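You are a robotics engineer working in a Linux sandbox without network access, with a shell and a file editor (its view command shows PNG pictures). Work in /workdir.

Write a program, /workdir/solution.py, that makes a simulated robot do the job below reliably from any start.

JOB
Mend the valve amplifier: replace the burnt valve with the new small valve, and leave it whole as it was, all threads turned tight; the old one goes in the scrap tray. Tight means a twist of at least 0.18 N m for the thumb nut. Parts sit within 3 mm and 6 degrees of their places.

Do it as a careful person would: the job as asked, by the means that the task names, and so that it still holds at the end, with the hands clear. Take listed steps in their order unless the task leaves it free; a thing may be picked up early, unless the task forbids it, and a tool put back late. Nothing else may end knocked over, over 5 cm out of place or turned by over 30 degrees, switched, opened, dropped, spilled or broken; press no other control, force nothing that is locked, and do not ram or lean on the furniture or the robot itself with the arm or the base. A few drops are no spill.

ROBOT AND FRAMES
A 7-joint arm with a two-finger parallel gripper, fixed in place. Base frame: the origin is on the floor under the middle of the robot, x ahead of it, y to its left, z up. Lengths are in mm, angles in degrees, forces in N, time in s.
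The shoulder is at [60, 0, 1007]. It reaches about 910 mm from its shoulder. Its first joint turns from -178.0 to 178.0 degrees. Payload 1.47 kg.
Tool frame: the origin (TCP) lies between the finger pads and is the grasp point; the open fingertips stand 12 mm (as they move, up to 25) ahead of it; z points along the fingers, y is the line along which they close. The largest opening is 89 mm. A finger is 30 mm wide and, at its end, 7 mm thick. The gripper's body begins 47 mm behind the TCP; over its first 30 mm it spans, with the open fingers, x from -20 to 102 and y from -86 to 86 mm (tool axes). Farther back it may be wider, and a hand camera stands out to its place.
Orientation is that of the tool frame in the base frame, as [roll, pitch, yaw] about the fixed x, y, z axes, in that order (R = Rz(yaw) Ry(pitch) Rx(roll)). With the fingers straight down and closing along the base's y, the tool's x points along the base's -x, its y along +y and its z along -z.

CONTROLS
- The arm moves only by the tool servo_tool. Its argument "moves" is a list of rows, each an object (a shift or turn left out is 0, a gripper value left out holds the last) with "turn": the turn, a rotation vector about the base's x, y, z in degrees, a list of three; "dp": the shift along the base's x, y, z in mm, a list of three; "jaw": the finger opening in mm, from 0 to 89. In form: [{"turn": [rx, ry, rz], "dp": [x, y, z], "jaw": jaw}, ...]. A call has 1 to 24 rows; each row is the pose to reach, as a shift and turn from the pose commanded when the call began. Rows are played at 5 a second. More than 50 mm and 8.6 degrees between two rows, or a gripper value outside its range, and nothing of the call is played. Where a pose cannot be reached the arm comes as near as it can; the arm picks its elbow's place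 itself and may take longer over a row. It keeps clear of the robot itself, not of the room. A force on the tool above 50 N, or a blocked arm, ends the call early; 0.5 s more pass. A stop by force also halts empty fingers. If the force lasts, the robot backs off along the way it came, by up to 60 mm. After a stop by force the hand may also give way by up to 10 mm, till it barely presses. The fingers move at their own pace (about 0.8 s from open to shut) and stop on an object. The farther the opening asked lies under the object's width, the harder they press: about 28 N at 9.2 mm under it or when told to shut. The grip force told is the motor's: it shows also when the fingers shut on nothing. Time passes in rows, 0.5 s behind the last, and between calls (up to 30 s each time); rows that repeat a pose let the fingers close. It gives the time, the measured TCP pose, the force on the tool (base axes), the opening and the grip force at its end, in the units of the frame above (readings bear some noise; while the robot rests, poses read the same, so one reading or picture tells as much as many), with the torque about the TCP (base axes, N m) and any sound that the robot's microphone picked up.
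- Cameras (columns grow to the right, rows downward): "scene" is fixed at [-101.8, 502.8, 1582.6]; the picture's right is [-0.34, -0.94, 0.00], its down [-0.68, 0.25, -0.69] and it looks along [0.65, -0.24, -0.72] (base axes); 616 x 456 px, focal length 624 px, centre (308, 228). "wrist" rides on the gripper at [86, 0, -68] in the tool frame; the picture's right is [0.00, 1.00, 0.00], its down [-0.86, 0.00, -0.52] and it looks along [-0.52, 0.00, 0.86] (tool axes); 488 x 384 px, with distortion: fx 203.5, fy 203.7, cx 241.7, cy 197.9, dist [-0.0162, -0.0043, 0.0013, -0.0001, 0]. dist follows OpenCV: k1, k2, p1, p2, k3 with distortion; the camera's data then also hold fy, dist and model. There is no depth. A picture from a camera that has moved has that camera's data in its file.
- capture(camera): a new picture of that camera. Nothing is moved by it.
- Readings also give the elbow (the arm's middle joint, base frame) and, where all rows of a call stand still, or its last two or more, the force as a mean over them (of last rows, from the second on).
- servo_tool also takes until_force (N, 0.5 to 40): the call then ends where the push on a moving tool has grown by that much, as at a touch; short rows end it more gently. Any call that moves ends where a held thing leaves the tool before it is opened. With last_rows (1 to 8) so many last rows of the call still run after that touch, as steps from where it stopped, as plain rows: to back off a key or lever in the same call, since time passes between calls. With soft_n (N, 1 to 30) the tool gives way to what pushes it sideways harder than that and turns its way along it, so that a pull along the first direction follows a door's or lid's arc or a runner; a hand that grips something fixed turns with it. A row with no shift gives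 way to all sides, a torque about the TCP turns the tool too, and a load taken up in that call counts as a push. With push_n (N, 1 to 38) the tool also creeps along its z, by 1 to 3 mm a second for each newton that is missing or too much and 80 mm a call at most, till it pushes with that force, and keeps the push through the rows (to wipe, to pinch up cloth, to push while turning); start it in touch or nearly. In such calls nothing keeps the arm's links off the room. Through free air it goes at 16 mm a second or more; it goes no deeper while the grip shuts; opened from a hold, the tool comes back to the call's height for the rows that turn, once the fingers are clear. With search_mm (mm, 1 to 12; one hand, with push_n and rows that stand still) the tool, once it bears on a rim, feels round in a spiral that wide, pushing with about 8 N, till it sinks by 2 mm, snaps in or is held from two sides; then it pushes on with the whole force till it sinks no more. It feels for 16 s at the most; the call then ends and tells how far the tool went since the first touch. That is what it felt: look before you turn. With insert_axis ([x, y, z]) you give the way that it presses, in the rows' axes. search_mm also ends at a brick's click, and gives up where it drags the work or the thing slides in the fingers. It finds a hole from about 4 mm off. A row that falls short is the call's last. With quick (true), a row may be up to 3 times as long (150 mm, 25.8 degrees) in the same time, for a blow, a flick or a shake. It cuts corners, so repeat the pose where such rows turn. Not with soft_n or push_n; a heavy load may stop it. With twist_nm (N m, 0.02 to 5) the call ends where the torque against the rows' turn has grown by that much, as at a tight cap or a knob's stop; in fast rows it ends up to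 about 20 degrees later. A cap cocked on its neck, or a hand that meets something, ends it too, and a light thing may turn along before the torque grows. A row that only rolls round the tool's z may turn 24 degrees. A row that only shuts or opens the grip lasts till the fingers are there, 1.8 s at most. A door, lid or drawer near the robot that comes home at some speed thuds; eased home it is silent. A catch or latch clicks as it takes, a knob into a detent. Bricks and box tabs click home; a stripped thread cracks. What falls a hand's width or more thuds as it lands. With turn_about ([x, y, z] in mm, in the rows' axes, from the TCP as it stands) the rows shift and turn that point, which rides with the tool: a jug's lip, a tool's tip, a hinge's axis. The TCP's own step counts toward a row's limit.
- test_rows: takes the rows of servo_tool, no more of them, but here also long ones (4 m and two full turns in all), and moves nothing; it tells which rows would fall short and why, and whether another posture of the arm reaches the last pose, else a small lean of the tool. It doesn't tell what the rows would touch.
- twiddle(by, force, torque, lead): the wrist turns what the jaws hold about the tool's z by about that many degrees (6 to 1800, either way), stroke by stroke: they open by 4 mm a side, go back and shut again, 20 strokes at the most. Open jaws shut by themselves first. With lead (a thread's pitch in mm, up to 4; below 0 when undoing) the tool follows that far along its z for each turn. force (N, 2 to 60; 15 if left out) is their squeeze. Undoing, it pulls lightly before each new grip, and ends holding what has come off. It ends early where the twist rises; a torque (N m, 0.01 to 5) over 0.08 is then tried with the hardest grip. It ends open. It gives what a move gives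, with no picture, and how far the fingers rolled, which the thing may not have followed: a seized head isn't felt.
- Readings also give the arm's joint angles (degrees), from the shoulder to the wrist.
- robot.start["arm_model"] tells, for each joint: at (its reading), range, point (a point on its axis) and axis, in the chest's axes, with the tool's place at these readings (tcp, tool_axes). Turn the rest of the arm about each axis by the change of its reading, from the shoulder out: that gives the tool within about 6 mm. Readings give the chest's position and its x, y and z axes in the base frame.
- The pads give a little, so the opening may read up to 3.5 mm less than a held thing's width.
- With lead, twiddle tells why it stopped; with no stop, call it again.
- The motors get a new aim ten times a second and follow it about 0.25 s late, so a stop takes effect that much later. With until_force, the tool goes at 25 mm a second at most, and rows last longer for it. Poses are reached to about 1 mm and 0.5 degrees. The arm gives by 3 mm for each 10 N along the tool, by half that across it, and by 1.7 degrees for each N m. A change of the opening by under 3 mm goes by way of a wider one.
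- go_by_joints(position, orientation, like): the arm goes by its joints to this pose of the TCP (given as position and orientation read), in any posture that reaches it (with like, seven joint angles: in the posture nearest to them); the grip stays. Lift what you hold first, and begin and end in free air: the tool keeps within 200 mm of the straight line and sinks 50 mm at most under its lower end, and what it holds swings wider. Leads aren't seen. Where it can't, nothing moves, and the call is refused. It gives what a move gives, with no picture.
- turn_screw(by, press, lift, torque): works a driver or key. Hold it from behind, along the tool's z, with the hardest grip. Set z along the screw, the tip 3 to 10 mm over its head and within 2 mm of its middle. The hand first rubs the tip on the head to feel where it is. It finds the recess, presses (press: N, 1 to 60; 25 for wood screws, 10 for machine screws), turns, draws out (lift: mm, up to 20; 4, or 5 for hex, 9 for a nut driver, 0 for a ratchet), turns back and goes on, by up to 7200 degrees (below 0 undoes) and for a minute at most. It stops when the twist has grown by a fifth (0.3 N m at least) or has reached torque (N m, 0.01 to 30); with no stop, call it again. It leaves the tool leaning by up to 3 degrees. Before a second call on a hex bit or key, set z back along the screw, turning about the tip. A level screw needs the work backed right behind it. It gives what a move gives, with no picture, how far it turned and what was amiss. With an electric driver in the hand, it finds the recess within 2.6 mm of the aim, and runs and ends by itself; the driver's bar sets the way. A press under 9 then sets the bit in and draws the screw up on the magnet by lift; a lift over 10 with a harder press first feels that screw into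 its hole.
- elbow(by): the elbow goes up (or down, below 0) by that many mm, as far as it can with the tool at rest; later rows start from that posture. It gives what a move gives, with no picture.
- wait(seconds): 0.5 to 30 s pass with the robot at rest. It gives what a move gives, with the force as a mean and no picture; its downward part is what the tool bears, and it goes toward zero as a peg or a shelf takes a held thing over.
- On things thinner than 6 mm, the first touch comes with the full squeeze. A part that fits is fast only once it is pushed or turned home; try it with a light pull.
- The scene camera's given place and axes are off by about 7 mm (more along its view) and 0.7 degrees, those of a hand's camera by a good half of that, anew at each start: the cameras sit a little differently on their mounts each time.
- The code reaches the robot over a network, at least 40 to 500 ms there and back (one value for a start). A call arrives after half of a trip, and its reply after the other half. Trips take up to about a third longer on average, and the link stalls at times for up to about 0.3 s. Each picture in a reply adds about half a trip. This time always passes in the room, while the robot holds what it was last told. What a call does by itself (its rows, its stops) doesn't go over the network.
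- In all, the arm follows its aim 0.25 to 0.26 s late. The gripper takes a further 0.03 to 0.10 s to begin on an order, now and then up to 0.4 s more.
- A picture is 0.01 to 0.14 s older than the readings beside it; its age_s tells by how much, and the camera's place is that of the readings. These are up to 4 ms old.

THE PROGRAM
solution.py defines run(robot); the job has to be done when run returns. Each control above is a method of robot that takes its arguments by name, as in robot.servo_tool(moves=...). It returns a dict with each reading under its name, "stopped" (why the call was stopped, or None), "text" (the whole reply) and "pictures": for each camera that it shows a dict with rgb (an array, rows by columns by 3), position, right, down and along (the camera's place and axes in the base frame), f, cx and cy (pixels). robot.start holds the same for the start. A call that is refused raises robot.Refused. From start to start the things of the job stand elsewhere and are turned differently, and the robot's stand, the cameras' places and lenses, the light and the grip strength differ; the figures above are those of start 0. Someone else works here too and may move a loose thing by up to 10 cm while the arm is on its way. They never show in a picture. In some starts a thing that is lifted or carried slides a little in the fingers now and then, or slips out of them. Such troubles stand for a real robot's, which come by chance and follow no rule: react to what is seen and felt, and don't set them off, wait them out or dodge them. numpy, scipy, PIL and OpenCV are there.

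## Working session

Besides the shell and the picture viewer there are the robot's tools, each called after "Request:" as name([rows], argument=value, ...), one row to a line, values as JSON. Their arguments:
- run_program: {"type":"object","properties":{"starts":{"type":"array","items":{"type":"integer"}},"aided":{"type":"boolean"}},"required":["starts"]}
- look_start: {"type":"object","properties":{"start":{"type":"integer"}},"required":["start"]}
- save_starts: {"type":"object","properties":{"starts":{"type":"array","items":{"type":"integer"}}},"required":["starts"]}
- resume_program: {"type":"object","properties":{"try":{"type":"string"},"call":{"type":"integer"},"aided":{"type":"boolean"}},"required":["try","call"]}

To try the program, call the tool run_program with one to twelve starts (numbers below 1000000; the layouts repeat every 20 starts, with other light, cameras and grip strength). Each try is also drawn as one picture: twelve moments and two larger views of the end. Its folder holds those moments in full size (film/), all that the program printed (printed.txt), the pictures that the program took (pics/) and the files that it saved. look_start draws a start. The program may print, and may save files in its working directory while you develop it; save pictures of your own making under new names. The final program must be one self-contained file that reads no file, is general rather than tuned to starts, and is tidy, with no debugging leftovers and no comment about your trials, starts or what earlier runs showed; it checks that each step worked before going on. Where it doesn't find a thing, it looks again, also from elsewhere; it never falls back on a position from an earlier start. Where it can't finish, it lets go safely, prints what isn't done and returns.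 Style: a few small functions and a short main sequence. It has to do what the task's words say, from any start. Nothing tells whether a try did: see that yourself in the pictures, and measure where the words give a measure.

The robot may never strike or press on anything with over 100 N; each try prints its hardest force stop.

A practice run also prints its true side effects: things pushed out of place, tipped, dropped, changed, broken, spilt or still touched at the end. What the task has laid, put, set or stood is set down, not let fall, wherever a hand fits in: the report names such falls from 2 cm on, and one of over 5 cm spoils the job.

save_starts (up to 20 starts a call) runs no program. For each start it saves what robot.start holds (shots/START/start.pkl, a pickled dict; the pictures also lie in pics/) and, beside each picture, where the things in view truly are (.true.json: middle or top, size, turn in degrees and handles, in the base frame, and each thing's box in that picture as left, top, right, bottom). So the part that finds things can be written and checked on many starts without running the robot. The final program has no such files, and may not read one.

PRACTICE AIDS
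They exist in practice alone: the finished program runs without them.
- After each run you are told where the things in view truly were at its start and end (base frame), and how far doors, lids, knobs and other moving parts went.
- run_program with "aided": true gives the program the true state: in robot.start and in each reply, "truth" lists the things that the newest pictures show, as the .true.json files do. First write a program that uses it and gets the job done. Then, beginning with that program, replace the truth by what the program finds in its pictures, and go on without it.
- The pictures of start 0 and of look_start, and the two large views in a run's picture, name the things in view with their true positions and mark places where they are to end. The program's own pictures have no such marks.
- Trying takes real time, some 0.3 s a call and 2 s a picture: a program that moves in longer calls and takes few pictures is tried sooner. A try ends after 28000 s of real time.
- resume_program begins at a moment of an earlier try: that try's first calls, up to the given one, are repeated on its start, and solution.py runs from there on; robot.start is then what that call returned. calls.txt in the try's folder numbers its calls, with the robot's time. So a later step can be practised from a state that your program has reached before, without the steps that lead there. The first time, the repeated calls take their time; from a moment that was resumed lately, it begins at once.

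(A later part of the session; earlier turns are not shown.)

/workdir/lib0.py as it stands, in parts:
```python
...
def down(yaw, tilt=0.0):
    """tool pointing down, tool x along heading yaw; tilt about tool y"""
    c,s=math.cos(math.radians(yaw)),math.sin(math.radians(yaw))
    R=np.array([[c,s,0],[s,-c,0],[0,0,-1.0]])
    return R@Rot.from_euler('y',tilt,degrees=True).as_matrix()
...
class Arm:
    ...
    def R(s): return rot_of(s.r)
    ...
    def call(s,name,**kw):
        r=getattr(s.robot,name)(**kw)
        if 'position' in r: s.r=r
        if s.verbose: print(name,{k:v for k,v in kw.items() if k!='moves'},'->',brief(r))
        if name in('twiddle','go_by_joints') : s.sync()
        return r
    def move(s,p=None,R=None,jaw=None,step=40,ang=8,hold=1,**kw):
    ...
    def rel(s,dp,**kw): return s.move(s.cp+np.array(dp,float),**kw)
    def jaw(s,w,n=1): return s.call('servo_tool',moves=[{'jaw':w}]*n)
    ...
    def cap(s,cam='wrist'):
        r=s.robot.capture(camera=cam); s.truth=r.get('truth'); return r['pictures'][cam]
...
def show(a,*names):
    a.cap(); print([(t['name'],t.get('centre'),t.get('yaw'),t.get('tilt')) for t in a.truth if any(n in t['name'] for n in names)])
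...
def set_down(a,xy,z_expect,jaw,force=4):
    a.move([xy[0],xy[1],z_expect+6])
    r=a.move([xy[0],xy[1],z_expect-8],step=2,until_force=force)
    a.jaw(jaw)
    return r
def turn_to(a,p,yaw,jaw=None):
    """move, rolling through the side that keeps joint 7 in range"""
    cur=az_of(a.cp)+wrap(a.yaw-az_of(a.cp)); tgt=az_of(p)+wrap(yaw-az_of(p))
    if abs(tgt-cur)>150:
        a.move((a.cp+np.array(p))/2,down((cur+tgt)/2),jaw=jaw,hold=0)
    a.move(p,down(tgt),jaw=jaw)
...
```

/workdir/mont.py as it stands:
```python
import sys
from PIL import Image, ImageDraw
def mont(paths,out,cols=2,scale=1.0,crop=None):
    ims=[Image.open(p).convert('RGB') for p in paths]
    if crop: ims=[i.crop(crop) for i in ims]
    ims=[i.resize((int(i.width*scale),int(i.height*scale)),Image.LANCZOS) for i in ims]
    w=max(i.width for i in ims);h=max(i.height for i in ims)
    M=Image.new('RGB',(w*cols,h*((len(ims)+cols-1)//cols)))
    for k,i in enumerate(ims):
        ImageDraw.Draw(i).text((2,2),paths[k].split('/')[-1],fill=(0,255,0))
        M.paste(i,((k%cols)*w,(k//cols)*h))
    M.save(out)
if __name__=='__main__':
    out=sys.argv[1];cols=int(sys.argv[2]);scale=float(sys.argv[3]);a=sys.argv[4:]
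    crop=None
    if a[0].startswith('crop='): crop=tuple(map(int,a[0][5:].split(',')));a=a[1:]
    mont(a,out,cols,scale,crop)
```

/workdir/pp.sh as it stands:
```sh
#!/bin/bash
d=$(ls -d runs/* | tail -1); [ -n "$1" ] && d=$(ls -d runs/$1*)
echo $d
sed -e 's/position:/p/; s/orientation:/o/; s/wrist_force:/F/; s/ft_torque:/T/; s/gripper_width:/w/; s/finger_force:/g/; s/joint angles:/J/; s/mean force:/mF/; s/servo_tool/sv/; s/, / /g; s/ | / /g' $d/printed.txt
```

Request:
resume_program(try="runs/009_start0", call=63, aided=true)

```text
start 0: the program ran to its end; ended at 236 s after 50 calls; force stops 0; side effects: none; picture: runs/010_start0/film.png
truly, at the start (base frame, mm): valve amplifier middle [506.0, 400.0, 819.0], turned -46.0 degrees; valve cage middle [485.0, 380.0, 838.0], turned -46.0 degrees; tall valve middle [485.0, 380.0, 838.0], turned -46.0 degrees; tall valve middle [513.0, 352.0, 838.0], turned -46.0 degrees; small valve middle [365.0, 520.0, 777.0], turned -57.0 degrees; shield can middle [458.0, 409.0, 833.0], turned -46.0 degrees; thumb nut middle [432.0, 435.0, 884.0], turned -46.0 degrees; thumb nut middle [538.0, 326.0, 884.0], turned -46.0 degrees; scrap top [749.0, 307.0, 754.0], turned -53.0 degrees
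truly, at the end (base frame, mm): valve amplifier middle [505.0, 400.0, 819.0], turned -46.0 degrees; valve cage middle [375.0, 356.0, 788.0], turned -46.0 degrees; tall valve middle [485.0, 380.0, 838.0], turned -46.0 degrees; tall valve middle [513.0, 352.0, 838.0], turned -46.0 degrees; small valve middle [365.0, 520.0, 777.0], turned -57.0 degrees; shield can middle [458.0, 409.0, 833.0], turned -46.0 degrees; thumb nut middle [485.0, 239.0, 758.0], turned -15.0 degrees; thumb nut middle [528.0, 199.0, 758.0], turned 2.0 degrees; burnt valve middle [458.0, 409.0, 832.0], turned -46.0 degrees; valve holder middle [416.0, 560.0, 762.0], turned -54.0 degrees; amplifier leaflet middle [625.0, 611.0, 883.0], turned -40.0 degrees; scrap tray middle [749.0, 307.0, 764.0], turned -53.0 degrees
move to [375. 357. 812.] jaw None
servo_tool {'until_force': 4} -> t: 221.4 | position: [374.1, 355.7, 820.2] | orientation: [180.0, 0.0, -46.0] | wrist_force: [0.1, 0.1, -1.6] | ft_torque: [-0.01, -0.04, 0.0] | gripper_width: 50.1 | finger_force: 28.2 | joint angles: [40.5, 13.6, 8.2, 126.5, -2.9, 40.1, 96.6] | stopped in row 6: the force on the tool changed by as much as was asked; the commanded pose now lies on the row's line, as far along as the tool got
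servo_tool {} -> t: 222.8 | position: [374.1, 356.0, 820.3] | orientation: [180.0, 0.1, -46.0] | wrist_force: [-0.1, 0.0, 0.5] | mean force: [0.13, -0.18, -0.53] | ft_torque: [0.0, 0.0, 0.0] | gripper_width: 69.7 | finger_force: 0.0 | joint angles: [40.5, 13.6, 8.2, 126.5, -2.9, 40.0, 96.6]
  move to [375. 357. 960.] jaw None
servo_tool {} -> t: 224.7 | position: [374.7, 359.6, 960.4] | orientation: [180.0, 0.1, -46.0] | wrist_force: [1.5, -0.4, 1.1] | ft_torque: [0.01, 0.02, -0.04] | gripper_width: 69.7 | finger_force: 0.0 | joint angles: [39.7, 2.0, 9.2, 115.8, -0.3, 62.2, 95.0]
[('valve amplifier', [505.0, 400.0, 819.0], -46.0, 0), ('valve cage', [375.0, 356.0, 788.0], -46.0, 0), ('tall valve', [485.0, 380.0, 838.0], -46.0, 0), ('tall valve', [513.0, 352.0, 838.0], -46.0, 0), ('small valve', [365.0, 520.0, 777.0], -57.0, 0), ('shield can', [458.0, 409.0, 833.0], -46.0, 0), ('burnt valve', [458.0, 409.0, 832.0], -46.0, 0), ('valve holder', [416.0, 560.0, 762.0], -54.0, 0)]
  move to [457.5 409.2 900. ] jaw 89
servo_tool {} -> t: 226.8 | position: [457.9, 410.9, 900.2] | orientation: [180.0, 0.1, -46.0] | wrist_force: [0.8, 1.0, 0.8] | ft_torque: [0.04, -0.02, 0.02] | gripper_width: 88.3 | finger_force: 0.1 | joint angles: [39.2, 23.1, 7.9, 98.0, -3.5, 59.2, 94.2]
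[('shield can', [458.0, 409.0, 833.0], -46.0, 0)]
  move to [457.5 409.2 900. ] jaw 89
servo_tool {} -> t: 230.7 | position: [456.0, 409.8, 899.8] | orientation: [179.8, -0.1, 44.2] | wrist_force: [0.2, -0.5, -0.5] | ft_torque: [-0.02, 0.03, -0.02] | gripper_width: 88.3 | finger_force: 0.1 | joint angles: [27.9, 23.9, 21.2, 98.5, -10.0, 59.4, 8.4]
[('shield can', [458.0, 409.0, 833.0], -46.0, 0)]
  move to [457.5 409.2 900. ] jaw 89
servo_tool {} -> t: 234.7 | position: [457.9, 410.1, 900.1] | orientation: [179.9, 0.0, 134.0] | wrist_force: [1.0, 0.7, -0.1] | ft_torque: [-0.04, 0.02, -0.03] | gripper_width: 88.3 | finger_force: 0.1 | joint angles: [16.0, 26.9, 35.5, 97.9, -17.6, 60.7, -76.7]
[('shield can', [458.0, 409.0, 833.0], -46.0, 0)]
```

```bash
cd /workdir; ./pp.sh | sed 's/J \[[^]]*\]//'
```

```text
runs/010_start0
  move to [432. 435. 950.] jaw None
sv {} -> t: 120.7 p [431.9 435.0 949.9] o [-179.9 -0.3 -27.3] F [0.4 0.0 -0.9] T [0.05 0.01 0.02] w 25.2 g 22.8 
  move to [484. 240. 950.] jaw None
sv {} -> t: 122.8 p [482.8 240.3 949.9] o [-179.9 -0.3 -27.3] F [0.0 0.1 -0.3] T [0.04 -0.03 0.03] w 25.2 g 22.8 
  move to [484. 240. 782.] jaw None
sv {} -> t: 124.8 p [484.7 239.8 781.7] o [-179.9 -0.3 -27.4] F [0.1 0.0 -0.2] T [0.01 0.01 -0.03] w 25.2 g 22.2 
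  move to [484. 240. 768.] jaw None
sv {'until_force': 4} -> t: 126.7 p [484.5 239.3 776.2] o [-179.9 -0.3 -27.3] F [-0.1 0.1 1.3] T [0.0 -0.03 0.02] w 25.2 g 22.0  stopped in row 5: the force on the tool changed by as much as was asked; the commanded pose now lies on the row's line as far along as the tool got
sv {} -> t: 127.9 p [484.5 239.3 776.2] o [-179.9 -0.3 -27.3] F [-1.0 0.2 0.3] mF [-0.19 0.05 0.02] T [-0.01 0.0 0.03] w 40.2 g 0.0 
  move to [484.5 239.3 836.2] jaw None
sv {} -> t: 129.3 p [484.1 238.1 837.3] o [-179.9 -0.3 -27.3] F [0.3 -0.1 0.7] T [-0.01 -0.03 0.0] w 40.2 g 0.1 
[('thumb nut' [485.0 239.0 758.0] -15.0 0) ('thumb nut' [538.0 326.0 884.0] -46.0 0)]
  move to [484. 240. 950.] jaw None
sv {} -> t: 131.3 p [482.5 238.1 951.6] o [-179.8 -0.4 -27.3] F [-0.1 0.5 0.3] T [0.01 0.04 0.0] w 40.2 g 0.0 
  move to [538.4 326.  950. ] jaw 40
sv {} -> t: 133.8 p [537.7 325.5 949.8] o [179.9 -0.1 -84.8] F [0.3 -0.3 0.6] T [0.02 -0.02 0.01] w 40.2 g 0.0 
  move to [538.4 326.  903. ] jaw None
sv {} -> t: 135.7 p [536.6 326.0 901.9] o [179.9 -0.1 -84.8] F [0.1 0.1 -0.8] T [0.01 0.0 -0.01] w 40.2 g 0.0 
sv {} -> t: 141.5 p [537.5 325.8 903.3] o [-179.9 0.3 -85.0] F [0.0 0.1 0.1] T [-0.01 0.03 0.0] w 32.2 g 0.0 
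sv {} -> t: 147.3 p [538.0 325.4 904.1] o [179.9 0.0 -85.1] F [-0.4 -0.2 -0.1] T [0.0 -0.04 -0.01] w 31.8 g 0.1 
sv {} -> t: 153.0 p [537.3 326.3 904.4] o [-180.0 0.3 -85.0] F [-0.1 0.3 0.2] T [-0.03 -0.01 0.0] w 31.8 g 0.1 
sv {} -> t: 158.7 p [538.2 326.0 905.3] o [-179.9 0.0 -84.9] F [-0.3 0.1 -0.8] T [0.01 0.01 -0.05] w 32.2 g 0.1 
sv {} -> t: 164.3 p [538.6 325.9 905.4] o [179.8 0.2 -85.1] F [0.2 -0.2 0.6] T [0.0 0.01 -0.02] w 31.7 g 0.0 
sv {} -> t: 170.0 p [537.6 326.1 907.0] o [179.9 0.1 -84.9] F [-0.4 -0.2 0.8] T [-0.01 -0.01 0.01] w 31.7 g 0.1 
sv {} -> t: 175.8 p [537.7 326.2 907.7] o [179.9 0.2 -84.9] F [0.7 -0.1 -0.1] T [0.0 -0.02 -0.04] w 32.2 g 0.0 
sv {} -> t: 181.6 p [537.6 326.7 907.6] o [179.9 0.1 -84.9] F [-0.6 0.6 0.2] T [0.03 -0.02 0.0] w 32.2 g 0.0 
sv {} -> t: 187.2 p [537.8 325.5 909.2] o [-180.0 0.1 -84.8] F [0.4 -0.2 -0.6] T [0.04 0.01 0.01] w 31.4 g 0.0 
sv {} -> t: 189.6 p [537.7 325.7 909.2] o [-180.0 0.0 34.4] F [1.7 -0.6 -0.1] T [0.02 0.01 0.03] w 25.9 g 25.6 
sv {} -> t: 191.0 p [537.9 325.9 910.6] o [-180.0 0.0 34.3] F [0.2 0.0 -1.5] mF [0.49 -0.11 -0.36] T [0.02 -0.03 -0.04] w 25.9 g 25.5 
  move to [537.9 325.9 940.6] jaw None
sv {} -> t: 192.6 p [537.7 326.5 941.3] o [180.0 0.0 34.2] F [0.0 -0.8 -0.5] T [-0.03 -0.03 -0.04] w 25.9 g 25.9 
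  move to [527. 198. 950.] jaw None
sv {} -> t: 194.3 p [526.7 198.8 952.0] o [180.0 0.0 34.2] F [-0.5 -0.1 -0.9] T [0.01 -0.03 0.0] w 25.9 g 25.3 
  move to [527. 198. 782.] jaw None
sv {} -> t: 196.3 p [527.7 198.3 782.9] o [-180.0 0.0 34.3] F [0.2 -0.5 -0.8] T [0.0 -0.03 0.02] w 25.9 g 25.7 
  move to [527. 198. 768.] jaw None
sv {'until_force': 4} -> t: 198.2 p [528.0 198.7 777.2] o [-180.0 0.0 34.3] F [0.2 0.5 1.6] T [-0.01 0.01 -0.01] w 25.9 g 25.2  stopped in row 5: the force on the tool changed by as much as was asked; the commanded pose now lies on the row's line as far along as the tool got
sv {} -> t: 199.4 p [528.0 198.7 777.2] o [-180.0 0.1 34.3] F [-0.9 -0.1 0.6] mF [-0.07 0.22 -0.07] T [-0.03 -0.01 -0.02] w 39.5 g 0.1 
  move to [527. 198. 950.] jaw None
sv {} -> t: 201.4 p [525.0 198.8 949.8] o [-180.0 0.0 34.3] F [0.5 0.5 -1.1] T [-0.01 0.0 0.01] w 39.5 g 0.2 
  move to [485.2 380.4 950. ] jaw 70
sv {} -> t: 204.6 p [483.2 378.1 950.5] o [179.8 0.0 -45.9] F [-0.2 0.8 0.0] T [-0.02 -0.05 0.03] w 69.6 g 0.0 
  move to [485.2 380.4 870. ] jaw None
sv {} -> t: 206.4 p [483.7 379.0 869.2] o [179.8 0.1 -45.8] F [0.3 -0.2 0.4] T [0.0 0.01 0.01] w 69.6 g 0.1 
sv {} -> t: 208.4 p [484.2 379.5 870.0] o [180.0 0.1 -45.8] F [2.7 2.4 0.9] mF [1.17 0.88 0.59] T [0.01 -0.02 0.02] w 50.1 g 27.7 
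wait {'seconds': 0.5} -> t: 209.7 p [484.2 379.5 870.0] o [180.0 0.1 -45.8] F [1.7 1.9 1.2] mF [2.21 2.09 0.98] T [0.09 -0.09 0.03] w 50.1 g 27.8 
  move to [485.2 380.4 890. ] jaw None
sv {'until_force': 12} -> t: 212.2 p [484.0 379.2 890.8] o [179.8 0.1 -45.8] F [-0.2 0.0 -2.9] T [-0.02 0.01 0.0] w 50.1 g 27.8 
wait {'seconds': 0.5} -> t: 213.4 p [484.1 379.2 890.7] o [179.8 0.1 -45.8] F [-0.3 -1.0 -2.0] mF [-0.04 0.11 -1.98] T [-0.01 -0.02 0.0] w 50.1 g 28.2 
  move to [485.2 380.4 975. ] jaw None
sv {} -> t: 215.7 p [484.0 380.0 975.4] o [179.9 0.1 -45.8] F [0.8 -0.6 -2.3] T [0.0 0.01 -0.04] w 50.1 g 28.3 
[('valve cage' [484.0 380.0 943.0] -46.0 1)]
  move to [375. 357. 975.] jaw None
sv {} -> t: 217.8 p [372.8 355.4 975.2] o [180.0 0.1 -46.0] F [0.4 -0.2 -1.8] T [-0.02 0.0 0.01] w 50.1 g 28.3 
  move to [375. 357. 826.] jaw None
sv {} -> t: 219.5 p [373.6 355.3 825.7] o [180.0 0.1 -46.0] F [0.2 -0.7 -2.3] T [0.0 -0.03 0.01] w 50.1 g 28.0 
  move to [375. 357. 812.] jaw None
sv {'until_force': 4} -> t: 221.4 p [374.1 355.7 820.2] o [180.0 0.0 -46.0] F [0.1 0.1 -1.6] T [-0.01 -0.04 0.0] w 50.1 g 28.2  stopped in row 6: the force on the tool changed by as much as was asked; the commanded pose now lies on the row's line as far along as the tool got
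sv {} -> t: 222.8 p [374.1 356.0 820.3] o [180.0 0.1 -46.0] F [-0.1 0.0 0.5] mF [0.13 -0.18 -0.53] T [0.0 0.0 0.0] w 69.7 g 0.0 
  move to [375. 357. 960.] jaw None
sv {} -> t: 224.7 p [374.7 359.6 960.4] o [180.0 0.1 -46.0] F [1.5 -0.4 1.1] T [0.01 0.02 -0.04] w 69.7 g 0.0 
[('valve amplifier' [505.0 400.0 819.0] -46.0 0) ('valve cage' [375.0 356.0 788.0] -46.0 0) ('tall valve' [485.0 380.0 838.0] -46.0 0) ('tall valve' [513.0 352.0 838.0] -46.0 0) ('small valve' [365.0 520.0 777.0] -57.0 0) ('shield can' [458.0 409.0 833.0] -46.0 0) ('burnt valve' [458.0 409.0 832.0] -46.0 0) ('valve holder' [416.0 560.0 762.0] -54.0 0)]
  move to [457.5 409.2 900. ] jaw 89
sv {} -> t: 226.8 p [457.9 410.9 900.2] o [180.0 0.1 -46.0] F [0.8 1.0 0.8] T [0.04 -0.02 0.02] w 88.3 g 0.1 
[('shield can' [458.0 409.0 833.0] -46.0 0)]
  move to [457.5 409.2 900. ] jaw 89
sv {} -> t: 230.7 p [456.0 409.8 899.8] o [179.8 -0.1 44.2] F [0.2 -0.5 -0.5] T [-0.02 0.03 -0.02] w 88.3 g 0.1 
[('shield can' [458.0 409.0 833.0] -46.0 0)]
  move to [457.5 409.2 900. ] jaw 89
sv {} -> t: 234.7 p [457.9 410.1 900.1] o [179.9 0.0 134.0] F [1.0 0.7 -0.1] T [-0.04 0.02 -0.03] w 88.3 g 0.1 
[('shield can' [458.0 409.0 833.0] -46.0 0)]
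```

```bash
cd /workdir; ls runs/010_start0/pics | tr '\n' ' '; tail -3 runs/010_start0/calls.txt; python3 mont.py view/a.png 2 1.7 $(ls runs/010_start0/pics/*wrist.png | tail -7 | grep -v XX | sed -n '2,7p')
```

```text
083_wrist.json 083_wrist.png 092_wrist.json 092_wrist.png 121_wrist.json 121_wrist.png 123_wrist.json 123_wrist.png 130_wrist.json 130_wrist.png 137_wrist.json 137_wrist.png 139_wrist.json 139_wrist.png 141_wrist.json 141_wrist.png 144_wrist.json 144_wrist.png 145_scene.json 145_scene.png 111 234.7 s servo_tool
112 235.0 s capture
113 235.4 s capture
```

View /workdir/view/a.png

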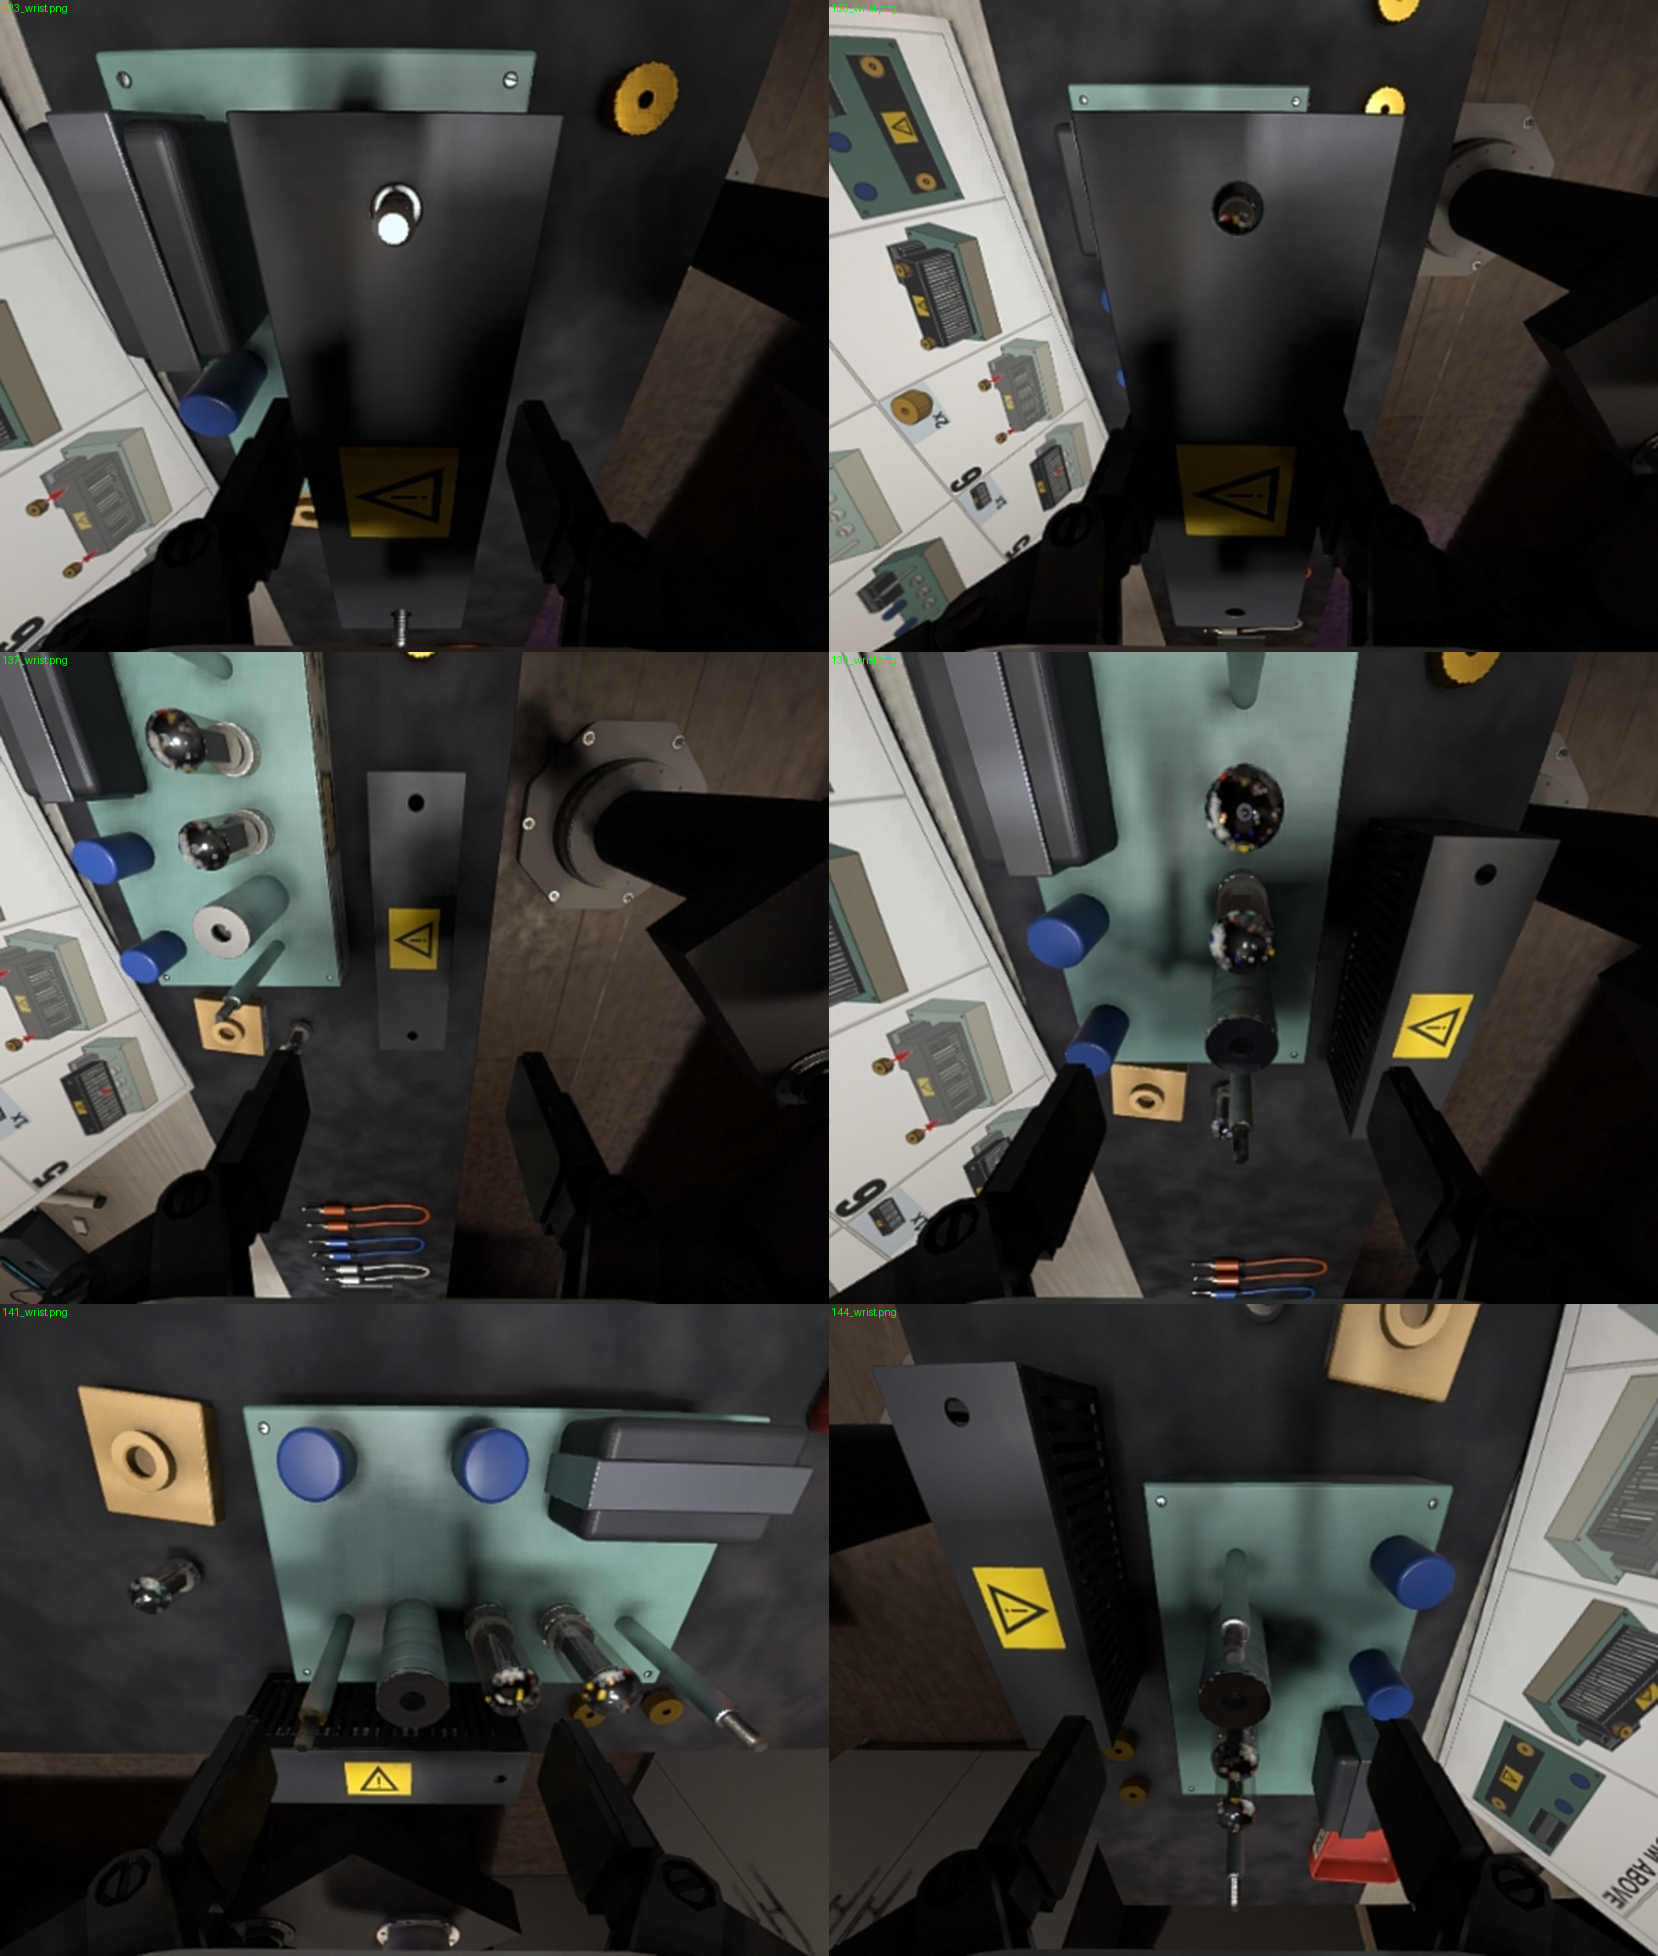

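```bash
cd /workdir; cat >> lib0.py <<'EOF'
def settle(a,p,R=None,tol=0.35,tries=4):
    p=np.array(p,float); R=a.cR if R is None else R
    for k in range(tries):
        e=p-a.p; rv=Rot.from_matrix(R@a.R.T).as_rotvec(degrees=True)
        if np.linalg.norm(e[:2])<tol and abs(e[2])<1 and np.linalg.norm(rv)<0.4: break
        a.call('servo_tool',moves=[{'dp':e.tolist(),'turn':rv.tolist()}])
    a.cp=p; a.cR=R
EOF
cat lib0.py > solution.py; cat >> solution.py <<'EOF'
def run(robot):
    a=Arm(robot)
    S=np.array([457.4,409.1])
    a.move([*S,930],jaw=44)
    turn_to(a,[*S,930],-46)
    settle(a,[*S,930])
    a.move([*S,866],step=15); settle(a,[*S,866])
    a.jaw(16,2); a.call('wait',seconds=0.5)
    for k in range(6):
        r=a.rel([0,0,2],step=1,hold=2,until_force=25)
        if r['stopped']: break
    show(a,'can','amp','burnt')
    if r['stopped']: return
    a.move([*S,965],step=10); show(a,'can')
    a.move([250,475,965]); set_down(a,[250,475],816,44); a.move([250,475,930]); show(a,'can')
    turn_to(a,[*S,930],44,jaw=89); a.move([*S,905]); show(a,'burnt');  print(a.truth)
    turn_to(a,[*S,930],-46,jaw=40); settle(a,[*S,930])
    a.move([*S,862],step=15); settle(a,[*S,862]); a.cap()
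    a.jaw(10,2); a.call('wait',seconds=0.5)
    for k in range(8):
        r=a.rel([0,0,2],step=1,hold=2,until_force=25)
        if r['stopped']: break
    show(a,'amp','burnt')
    if r['stopped']: return
    a.move([*S,965],step=10); show(a,'burnt')
EOF
```

```text
(no output)
```

Request:
resume_program(try="runs/010_start0", call=113, aided=true)

```text
start 0: the program ran to its end; ended at 316 s after 56 calls; force stops 0; side effects: va burnt is still touched; picture: runs/011_start0/film.png
truly, at the start (base frame, mm): valve amplifier middle [506.0, 400.0, 819.0], turned -46.0 degrees; valve cage middle [485.0, 380.0, 838.0], turned -46.0 degrees; tall valve middle [485.0, 380.0, 838.0], turned -46.0 degrees; tall valve middle [513.0, 352.0, 838.0], turned -46.0 degrees; small valve middle [365.0, 520.0, 777.0], turned -57.0 degrees; shield can middle [458.0, 409.0, 833.0], turned -46.0 degrees; thumb nut middle [432.0, 435.0, 884.0], turned -46.0 degrees; thumb nut middle [538.0, 326.0, 884.0], turned -46.0 degrees; scrap top [749.0, 307.0, 754.0], turned -53.0 degrees
truly, at the end (base frame, mm): valve amplifier middle [505.0, 400.0, 819.0], turned -46.0 degrees; valve cage middle [374.0, 356.0, 788.0], turned -46.0 degrees; tall valve middle [485.0, 380.0, 838.0], turned -46.0 degrees; tall valve middle [513.0, 352.0, 838.0], turned -46.0 degrees; small valve middle [365.0, 520.0, 777.0], turned -57.0 degrees; shield can middle [251.0, 475.0, 782.0], turned -46.0 degrees; thumb nut middle [485.0, 239.0, 758.0], turned -15.0 degrees; thumb nut middle [528.0, 198.0, 758.0], turned -5.0 degrees; burnt valve middle [458.0, 410.0, 934.0], turned -46.0 degrees; valve holder middle [416.0, 560.0, 762.0], turned -54.0 degrees; amplifier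 leaflet middle [625.0, 611.0, 883.0], turned -40.0 degrees; scrap tray middle [749.0, 307.0, 764.0], turned -53.0 degrees
rce: [-0.3, -3.6, -7.7] | mean force: [-0.08, -1.73, -8.23] | ft_torque: [-0.12, 0.02, 0.02] | gripper_width: 20.9 | finger_force: 27.5 | joint angles: [41.0, 25.2, 5.7, 100.7, -3.5, 54.4, 94.1]
  move to [457.4 409.1 870. ] jaw None
servo_tool {'until_force': 25} -> t: 305.3 | position: [457.4, 409.4, 870.4] | orientation: [-179.9, -0.2, -45.8] | wrist_force: [-0.3, -0.3, 0.4] | mean force: [-0.18, -0.27, 0.15] | ft_torque: [-0.02, 0.0, -0.05] | gripper_width: 20.9 | finger_force: 27.9 | joint angles: [40.9, 24.7, 5.8, 100.6, -3.3, 54.7, 93.9] | heard: pop
  move to [457.4 409.1 872. ] jaw None
servo_tool {'until_force': 25} -> t: 306.9 | position: [457.6, 409.4, 872.7] | orientation: [-179.8, -0.2, -45.8] | wrist_force: [0.4, -0.2, 0.2] | mean force: [-0.36, 0.13, -0.15] | ft_torque: [-0.04, -0.02, -0.03] | gripper_width: 20.9 | finger_force: 27.6 | joint angles: [40.9, 24.5, 5.8, 100.5, -3.2, 54.9, 93.9]
  move to [457.4 409.1 874. ] jaw None
servo_tool {'until_force': 25} -> t: 308.5 | position: [457.2, 409.9, 875.2] | orientation: [-179.8, -0.2, -45.8] | wrist_force: [-0.6, 0.1, -0.2] | mean force: [0.21, -0.2, -0.26] | ft_torque: [-0.02, 0.04, 0.0] | gripper_width: 20.9 | finger_force: 27.8 | joint angles: [40.9, 24.3, 5.9, 100.4, -3.2, 55.2, 93.9]
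  move to [457.4 409.1 876. ] jaw None
servo_tool {'until_force': 25} -> t: 310.1 | position: [456.9, 409.8, 877.1] | orientation: [-179.8, -0.2, -45.8] | wrist_force: [-1.1, -0.8, -0.7] | mean force: [-0.19, -0.28, 0.11] | ft_torque: [0.01, 0.0, 0.02] | gripper_width: 20.9 | finger_force: 27.9 | joint angles: [40.9, 24.1, 5.9, 100.3, -3.2, 55.5, 93.9]
  move to [457.4 409.1 878. ] jaw None
servo_tool {'until_force': 25} -> t: 311.8 | position: [457.9, 409.6, 879.3] | orientation: [-179.8, -0.2, -45.8] | wrist_force: [-0.4, 0.4, -0.7] | mean force: [0.33, -0.02, 0.05] | ft_torque: [-0.01, -0.03, 0.0] | gripper_width: 20.9 | finger_force: 27.4 | joint angles: [40.8, 24.1, 5.8, 100.1, -3.2, 55.8, 93.8]
[('valve amplifier', [505.0, 400.0, 819.0], -46.0, 0), ('burnt valve', [458.0, 409.0, 848.0], -46.0, 0), ('amplifier leaflet', [625.0, 611.0, 883.0], -40.0, 0)]
  move to [457.4 409.1 965. ] jaw None
servo_tool {} -> t: 315.1 | position: [458.2, 409.9, 965.2] | orientation: [-179.8, -0.2, -45.8] | wrist_force: [-0.7, -0.4, 0.1] | ft_torque: [0.0, -0.01, -0.01] | gripper_width: 20.9 | finger_force: 27.5 | joint angles: [40.7, 19.7, 6.2, 92.0, -2.5, 68.3, 93.3]
[('burnt valve', [458.0, 410.0, 934.0], -46.0, 0)]
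```

```bash
cd /workdir; ./pp.sh | sed 's/J \[[^]]*\]//'
```

```text
runs/011_start0
  move to [457.4 409.1 930. ] jaw 44
sv {} -> t: 235.2 p [457.6 408.1 929.7] o [-179.7 -0.1 134.1] F [0.9 0.6 0.4] T [0.02 0.0 -0.02] w 44.0 g 0.1 
  move to [457.4 409.1 930. ] jaw None
sv {} -> t: 238.4 p [456.7 409.1 929.9] o [-179.7 0.2 43.9] F [0.0 0.2 0.9] T [-0.03 0.03 0.02] w 44.0 g 0.1 
  move to [457.4 409.1 930. ] jaw None
sv {} -> t: 241.8 p [457.1 408.8 929.6] o [-179.8 0.1 -46.0] F [0.0 0.3 0.2] T [0.0 -0.03 -0.02] w 44.0 g 0.0 
sv {} -> t: 242.8 p [457.2 408.7 930.3] o [-179.9 0.1 -46.0] F [-1.1 0.1 0.2] T [0.01 0.04 0.0] w 44.0 g 0.2 
sv {} -> t: 243.8 p [457.2 408.6 929.5] o [179.7 -0.1 -46.0] F [0.2 0.3 -0.5] T [0.01 0.0 -0.01] w 44.0 g 0.0 
sv {} -> t: 244.8 p [456.6 410.1 931.0] o [-179.8 0.1 -46.0] F [-0.2 -0.6 0.1] T [0.03 -0.06 -0.02] w 44.0 g 0.1 
sv {} -> t: 245.8 p [457.6 408.9 929.2] o [-179.8 0.1 -46.0] F [0.2 0.8 -0.6] T [0.0 0.01 0.0] w 44.0 g 0.0 
  move to [457.4 409.1 866. ] jaw None
sv {} -> t: 247.7 p [458.4 408.6 866.4] o [179.8 -0.1 -46.0] F [0.1 -0.1 0.5] T [-0.01 0.0 -0.01] w 44.0 g 0.1 
sv {} -> t: 248.8 p [456.7 409.3 866.0] o [179.9 -0.1 -46.0] F [-0.1 -0.5 -0.4] T [0.05 0.0 0.0] w 44.0 g 0.0 
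sv {} -> t: 249.8 p [457.9 409.0 866.1] o [-179.7 0.1 -46.0] F [0.4 0.8 -0.2] T [0.0 0.02 0.02] w 44.0 g 0.1 
sv {} -> t: 250.8 p [456.6 409.4 865.7] o [179.8 -0.1 -46.0] F [-0.2 -0.1 -0.2] T [0.04 -0.02 -0.02] w 44.0 g 0.0 
sv {} -> t: 251.8 p [457.9 409.4 866.0] o [-179.7 0.1 -46.0] F [0.7 -0.7 -0.1] T [0.03 -0.01 0.01] w 44.0 g 0.1 
sv {} -> t: 253.3 p [457.5 409.0 865.9] o [-179.8 0.1 -46.0] F [-0.3 -1.3 0.6] mF [-0.6 -0.78 0.18] T [-0.04 0.02 -0.04] w 28.7 g 27.5 
wait {'seconds': 0.5} -> t: 254.7 p [457.5 409.0 865.9] o [-179.8 0.1 -46.0] F [-1.1 -0.7 -0.8] mF [-1.06 -1.04 0.43] T [-0.05 0.04 -0.04] w 28.7 g 28.0 
  move to [457.4 409.1 868. ] jaw None
sv {'until_force': 25} -> t: 256.3 p [457.4 408.9 865.9] o [-179.8 0.1 -46.0] F [0.4 -1.2 -3.1] mF [-0.22 0.05 -2.2] T [-0.03 0.03 0.01] w 28.7 g 27.8 
  move to [457.4 409.1 870. ] jaw None
sv {'until_force': 25} -> t: 257.9 p [457.9 409.7 869.4] o [-179.8 0.0 -46.0] F [-0.1 -1.0 0.5] mF [-0.74 -1.67 -0.05] T [-0.04 0.01 0.03] w 28.7 g 28.0  heard: pop
  move to [457.4 409.1 872. ] jaw None
sv {'until_force': 25} -> t: 259.4 p [457.7 409.5 871.2] o [-179.7 0.1 -46.0] F [0.8 -0.2 -0.5] mF [0.04 -0.36 -0.14] T [0.02 0.04 0.01] w 28.7 g 27.9 
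  move to [457.4 409.1 874. ] jaw None
sv {'until_force': 25} -> t: 261.0 p [458.2 409.7 872.9] o [-179.9 0.1 -46.0] F [-2.0 -0.9 -0.6] mF [-1.12 -0.64 0.28] T [-0.06 0.08 0.0] w 28.7 g 27.7 
  move to [457.4 409.1 876. ] jaw None
sv {'until_force': 25} -> t: 262.7 p [458.0 409.5 875.1] o [-179.8 0.1 -46.0] F [-0.7 -0.3 -0.8] mF [-0.54 -0.71 -0.67] T [0.0 0.04 0.01] w 28.7 g 27.5 
  move to [457.4 409.1 878. ] jaw None
sv {'until_force': 25} -> t: 264.3 p [458.0 409.6 877.7] o [-179.7 0.1 -46.0] F [-0.4 0.4 0.3] mF [0.24 -0.09 -0.07] T [0.01 0.04 0.0] w 28.7 g 28.4 
[('valve amplifier' [505.0 400.0 819.0] -46.0 0) ('shield can' [458.0 410.0 844.0] -46.0 0) ('amplifier leaflet' [625.0 611.0 883.0] -40.0 0)]
  move to [457.4 409.1 965. ] jaw None
sv {} -> t: 267.6 p [458.9 409.9 964.3] o [-179.7 0.1 -46.0] F [-0.1 0.6 -0.5] T [0.01 0.04 0.01] w 28.7 g 28.0 
[('shield can' [459.0 410.0 931.0] -46.0 0)]
  move to [250. 475. 965.] jaw None
sv {} -> t: 270.2 p [249.0 473.5 964.8] o [-179.7 0.1 -46.0] F [0.6 0.0 0.1] T [-0.02 0.0 -0.01] w 28.7 g 28.1 
  move to [250. 475. 822.] jaw None
sv {} -> t: 272.0 p [250.4 474.5 818.0] o [-179.7 0.1 -45.9] F [0.5 -0.2 -0.3] T [0.0 -0.02 0.02] w 28.7 g 28.0 
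  move to [250. 475. 808.] jaw None
sv {'until_force': 4} -> t: 273.8 p [250.3 474.9 815.9] o [-179.7 0.1 -46.0] F [-0.1 -0.8 -0.7] T [0.01 0.02 -0.02] w 28.7 g 28.2  stopped in row 5: the force on the tool changed by as much as was asked; the commanded pose now lies on the row's line as far along as the tool got
sv {} -> t: 275.0 p [250.3 474.9 815.9] o [-179.7 0.1 -46.0] F [-0.1 -0.2 -0.4] mF [-0.11 -0.05 -0.27] T [-0.04 0.0 0.02] w 43.2 g 0.1 
  move to [250. 475. 930.] jaw None
sv {} -> t: 276.7 p [249.6 475.1 929.8] o [-179.6 0.1 -46.0] F [-0.1 0.0 0.2] T [0.02 0.02 -0.04] w 43.6 g 0.0 
[('shield can' [251.0 475.0 782.0] -46.0 0)]
  move to [457.4 409.1 930. ] jaw 89
sv {} -> t: 280.5 p [457.7 410.5 931.4] o [180.0 -0.1 43.8] F [-1.1 0.7 0.0] T [0.01 -0.01 0.01] w 88.9 g 0.1 
  move to [457.4 409.1 905. ] jaw None
sv {} -> t: 281.7 p [457.2 410.4 905.5] o [180.0 0.0 43.8] F [-0.2 0.2 0.3] T [-0.01 0.02 0.0] w 88.9 g 0.0 
[('burnt valve' [458.0 409.0 832.0] -46.0 0)]
[{'name': 'valve amplifier' 'centre': [505.0 400.0 819.0] 'size': [220.0 140.0 138.0] 'yaw': -46.0 'tilt': 0 'foot_top_z': [750.0 888.0]} {'name': 'valve cage' 'centre': [374.0 356.0 788.0] 'size': [180.0 50.0 76.0] 'yaw': -46.0 'tilt': 0 'foot_top_z': [750.0 826.0]} {'name': 'tall valve' 'centre': [485.0 380.0 838.0] 'size': [22.0 22.0 65.0] 'yaw': -46.0 'tilt': 0 'foot_top_z': [805.0 870.0]} {'name': 'tall valve' 'centre': [513.0 352.0 838.0] 'size': [22.0 22.0 65.0] 'yaw': -46.0 'tilt': 0 'foot_top_z': [805.0 870.0]} {'name': 'small valve' 'centre': [365.0 520.0 777.0] 'size': [21.0 21.0 54.0] 'yaw': -57.0 'tilt': 0 'foot_top_z': [750.0 804.0]} {'name': 'shield can' 'centre': [251.0 475.0 782.0] 'size': [28.0 28.0 65.0] 'yaw': -46.0 'tilt': 0 'foot_top_z': [750.0 815.0]} {'name': 'thumb nut' 'centre':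 [485.0 239.0 758.0] 'size': [26.0 26.0 16.0] 'yaw': -15.0 'tilt': 0 'foot_top_z': [750.0 766.0]} {'name': 'thumb nut' 'centre': [528.0 198.0 758.0] 'size': [26.0 26.0 16.0] 'yaw': -5.0 'tilt': 0 'foot_top_z': [750.0 766.0]} {'name': 'burnt valve' 'centre': [458.0 409.0 832.0] 'size': [21.0 21.0 54.0] 'yaw': -46.0 'tilt': 0 'foot_top_z': [805.0 859.0]} {'name': 'valve holder' 'centre': [416.0 560.0 762.0] 'size': [60.0 60.0 24.0] 'yaw': -54.0 'tilt': 0 'foot_top_z': [750.0 774.0]} {'name': 'amplifier leaflet' 'centre': [625.0 611.0 883.0] 'size': [420.0 193.0 265.0] 'yaw': -40.0 'tilt': 0 'foot_top_z': [750.0 1015.0]} {'name': 'scrap tray' 'centre': [749.0 307.0 764.0] 'size': [120.0 100.0 28.0] 'yaw': -53.0 'tilt': 0 'foot_top_z': [750.0 778.0]}]
  move to [457.4 409.1 930. ] jaw 40
sv {} -> t: 285.5 p [457.4 409.6 931.0] o [-179.9 0.0 -46.2] F [-0.1 -0.4 0.4] T [0.01 0.01 0.0] w 39.3 g 0.1 
sv {} -> t: 286.5 p [457.7 408.9 929.5] o [-179.9 0.1 -46.1] F [-0.1 0.2 0.1] T [0.0 0.0 -0.02] w 39.3 g 0.1 
sv {} -> t: 287.5 p [457.5 409.3 929.0] o [179.6 -0.2 -45.6] F [-0.1 0.7 0.0] T [0.0 -0.03 -0.01] w 39.3 g 0.0 
sv {} -> t: 288.5 p [457.7 409.3 930.7] o [-179.9 0.0 -46.1] F [-1.0 0.1 -0.1] T [0.01 0.01 -0.01] w 39.3 g 0.1 
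sv {} -> t: 289.5 p [456.8 408.3 930.4] o [-179.9 0.1 -46.1] F [-0.6 -0.2 0.1] T [0.01 -0.04 0.03] w 39.3 g 0.1 
  move to [457.4 409.1 862. ] jaw None
sv {} -> t: 291.6 p [457.7 409.5 861.8] o [-180.0 0.0 -46.1] F [-0.3 -0.5 0.8] T [-0.02 -0.01 0.03] w 39.3 g 0.1 
sv {} -> t: 292.6 p [457.2 408.4 861.8] o [-180.0 0.1 -46.1] F [0.2 -0.5 0.0] T [0.01 0.03 0.02] w 39.3 g 0.0 
sv {} -> t: 293.6 p [456.2 408.8 861.7] o [-180.0 0.1 -46.1] F [-0.3 -0.1 -0.8] T [0.01 0.01 -0.02] w 39.3 g 0.0 
sv {} -> t: 294.6 p [458.1 408.7 862.3] o [-180.0 0.1 -46.1] F [0.0 0.0 -0.3] T [0.03 -0.02 -0.04] w 39.3 g 0.0 
sv {} -> t: 295.6 p [457.2 409.1 862.6] o [-179.8 -0.2 -45.8] F [-0.2 0.0 -0.1] T [0.0 0.01 -0.01] w 39.3 g 0.1 
sv {} -> t: 297.6 p [457.2 409.1 862.7] o [-179.8 -0.2 -45.8] F [-0.3 -1.2 0.1] mF [-0.15 -0.15 0.33] T [-0.01 0.0 0.01] w 20.9 g 27.8 
wait {'seconds': 0.5} -> t: 298.9 p [457.2 409.1 862.7] o [-179.8 -0.2 -45.8] F [-0.3 0.6 1.1] mF [0.0 0.12 -0.08] T [0.01 0.01 -0.02] w 20.9 g 27.8 
  move to [457.4 409.1 864. ] jaw None
sv {'until_force': 25} -> t: 300.5 p [457.0 409.1 862.7] o [-179.7 -0.4 -45.9] F [2.6 -1.0 -3.0] mF [2.4 0.21 -2.68] T [-0.01 -0.15 0.0] w 20.9 g 28.1 
  move to [457.4 409.1 866. ] jaw None
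sv {'until_force': 25} -> t: 302.1 p [457.1 409.3 862.8] o [-179.9 -0.5 -45.9] F [1.9 -1.5 -7.8] mF [2.69 -0.83 -7.4] T [-0.04 -0.11 -0.01] w 20.9 g 28.1 
  move to [457.4 409.1 868. ] jaw None
sv {'until_force': 25} -> t: 303.7 p [457.5 409.5 865.5] o [179.9 -0.4 -45.8] F [-0.3 -3.6 -7.7] mF [-0.08 -1.73 -8.23] T [-0.12 0.02 0.02] w 20.9 g 27.5 
  move to [457.4 409.1 870. ] jaw None
sv {'until_force': 25} -> t: 305.3 p [457.4 409.4 870.4] o [-179.9 -0.2 -45.8] F [-0.3 -0.3 0.4] mF [-0.18 -0.27 0.15] T [-0.02 0.0 -0.05] w 20.9 g 27.9  heard: pop
  move to [457.4 409.1 872. ] jaw None
sv {'until_force': 25} -> t: 306.9 p [457.6 409.4 872.7] o [-179.8 -0.2 -45.8] F [0.4 -0.2 0.2] mF [-0.36 0.13 -0.15] T [-0.04 -0.02 -0.03] w 20.9 g 27.6 
  move to [457.4 409.1 874. ] jaw None
sv {'until_force': 25} -> t: 308.5 p [457.2 409.9 875.2] o [-179.8 -0.2 -45.8] F [-0.6 0.1 -0.2] mF [0.21 -0.2 -0.26] T [-0.02 0.04 0.0] w 20.9 g 27.8 
  move to [457.4 409.1 876. ] jaw None
sv {'until_force': 25} -> t: 310.1 p [456.9 409.8 877.1] o [-179.8 -0.2 -45.8] F [-1.1 -0.8 -0.7] mF [-0.19 -0.28 0.11] T [0.01 0.0 0.02] w 20.9 g 27.9 
  move to [457.4 409.1 878. ] jaw None
sv {'until_force': 25} -> t: 311.8 p [457.9 409.6 879.3] o [-179.8 -0.2 -45.8] F [-0.4 0.4 -0.7] mF [0.33 -0.02 0.05] T [-0.01 -0.03 0.0] w 20.9 g 27.4 
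[('valve amplifier' [505.0 400.0 819.0] -46.0 0) ('burnt valve' [458.0 409.0 848.0] -46.0 0) ('amplifier leaflet' [625.0 611.0 883.0] -40.0 0)]
  move to [457.4 409.1 965. ] jaw None
sv {} -> t: 315.1 p [458.2 409.9 965.2] o [-179.8 -0.2 -45.8] F [-0.7 -0.4 0.1] T [0.0 -0.01 -0.01] w 20.9 g 27.5 
[('burnt valve' [458.0 410.0 934.0] -46.0 0)]
```

```bash
cd /workdir; python3 mont.py view/a.png 2 2.6 crop=90,120,390,380 $(ls runs/011_start0/pics/*wrist.png | tail -6 ); tail -1 runs/011_start0/calls.txt
cat lib0.py > solution.py; cat >> solution.py <<'EOF'
def run(robot):
    a=Arm(robot)
    S=np.array([457.4,409.1])
    a.move([749,307,965]); set_down(a,[749,307],812,40); a.move([749,307,930]); show(a,'burnt')
    # socket close-ups: camera straight above, and oblique from the front
    a.move([*S,990],down(44),jaw=89)
    n=np.array([math.cos(math.radians(44)),math.sin(math.radians(44)),0])
    p=np.array([*S,0])-n*86+[0,0,850]
    a.move([p[0],p[1],990]); a.move([p[0],p[1],905]); a.cap()
    a.move([p[0],p[1],960])
    turn_to(a,[*S,960],-46)
    a.move([*S,862]); a.cap()
    a.move([*S,960])
    turn_to(a,[*S,960],134)
    a.move([*S,862]); a.cap()
    a.move([*S,960])
    V=np.array([365,520.])
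    a.move([*V,960])
    for yaw in (134,179,-136):
        a.move([*V,850],down(yaw)) if yaw==134 else None
        a.move([*V,850],down(yaw)) 
        a.move([*V,800]); a.cap(); a.move([*V,850])
EOF
```

```text
169 315.4 s capture
```

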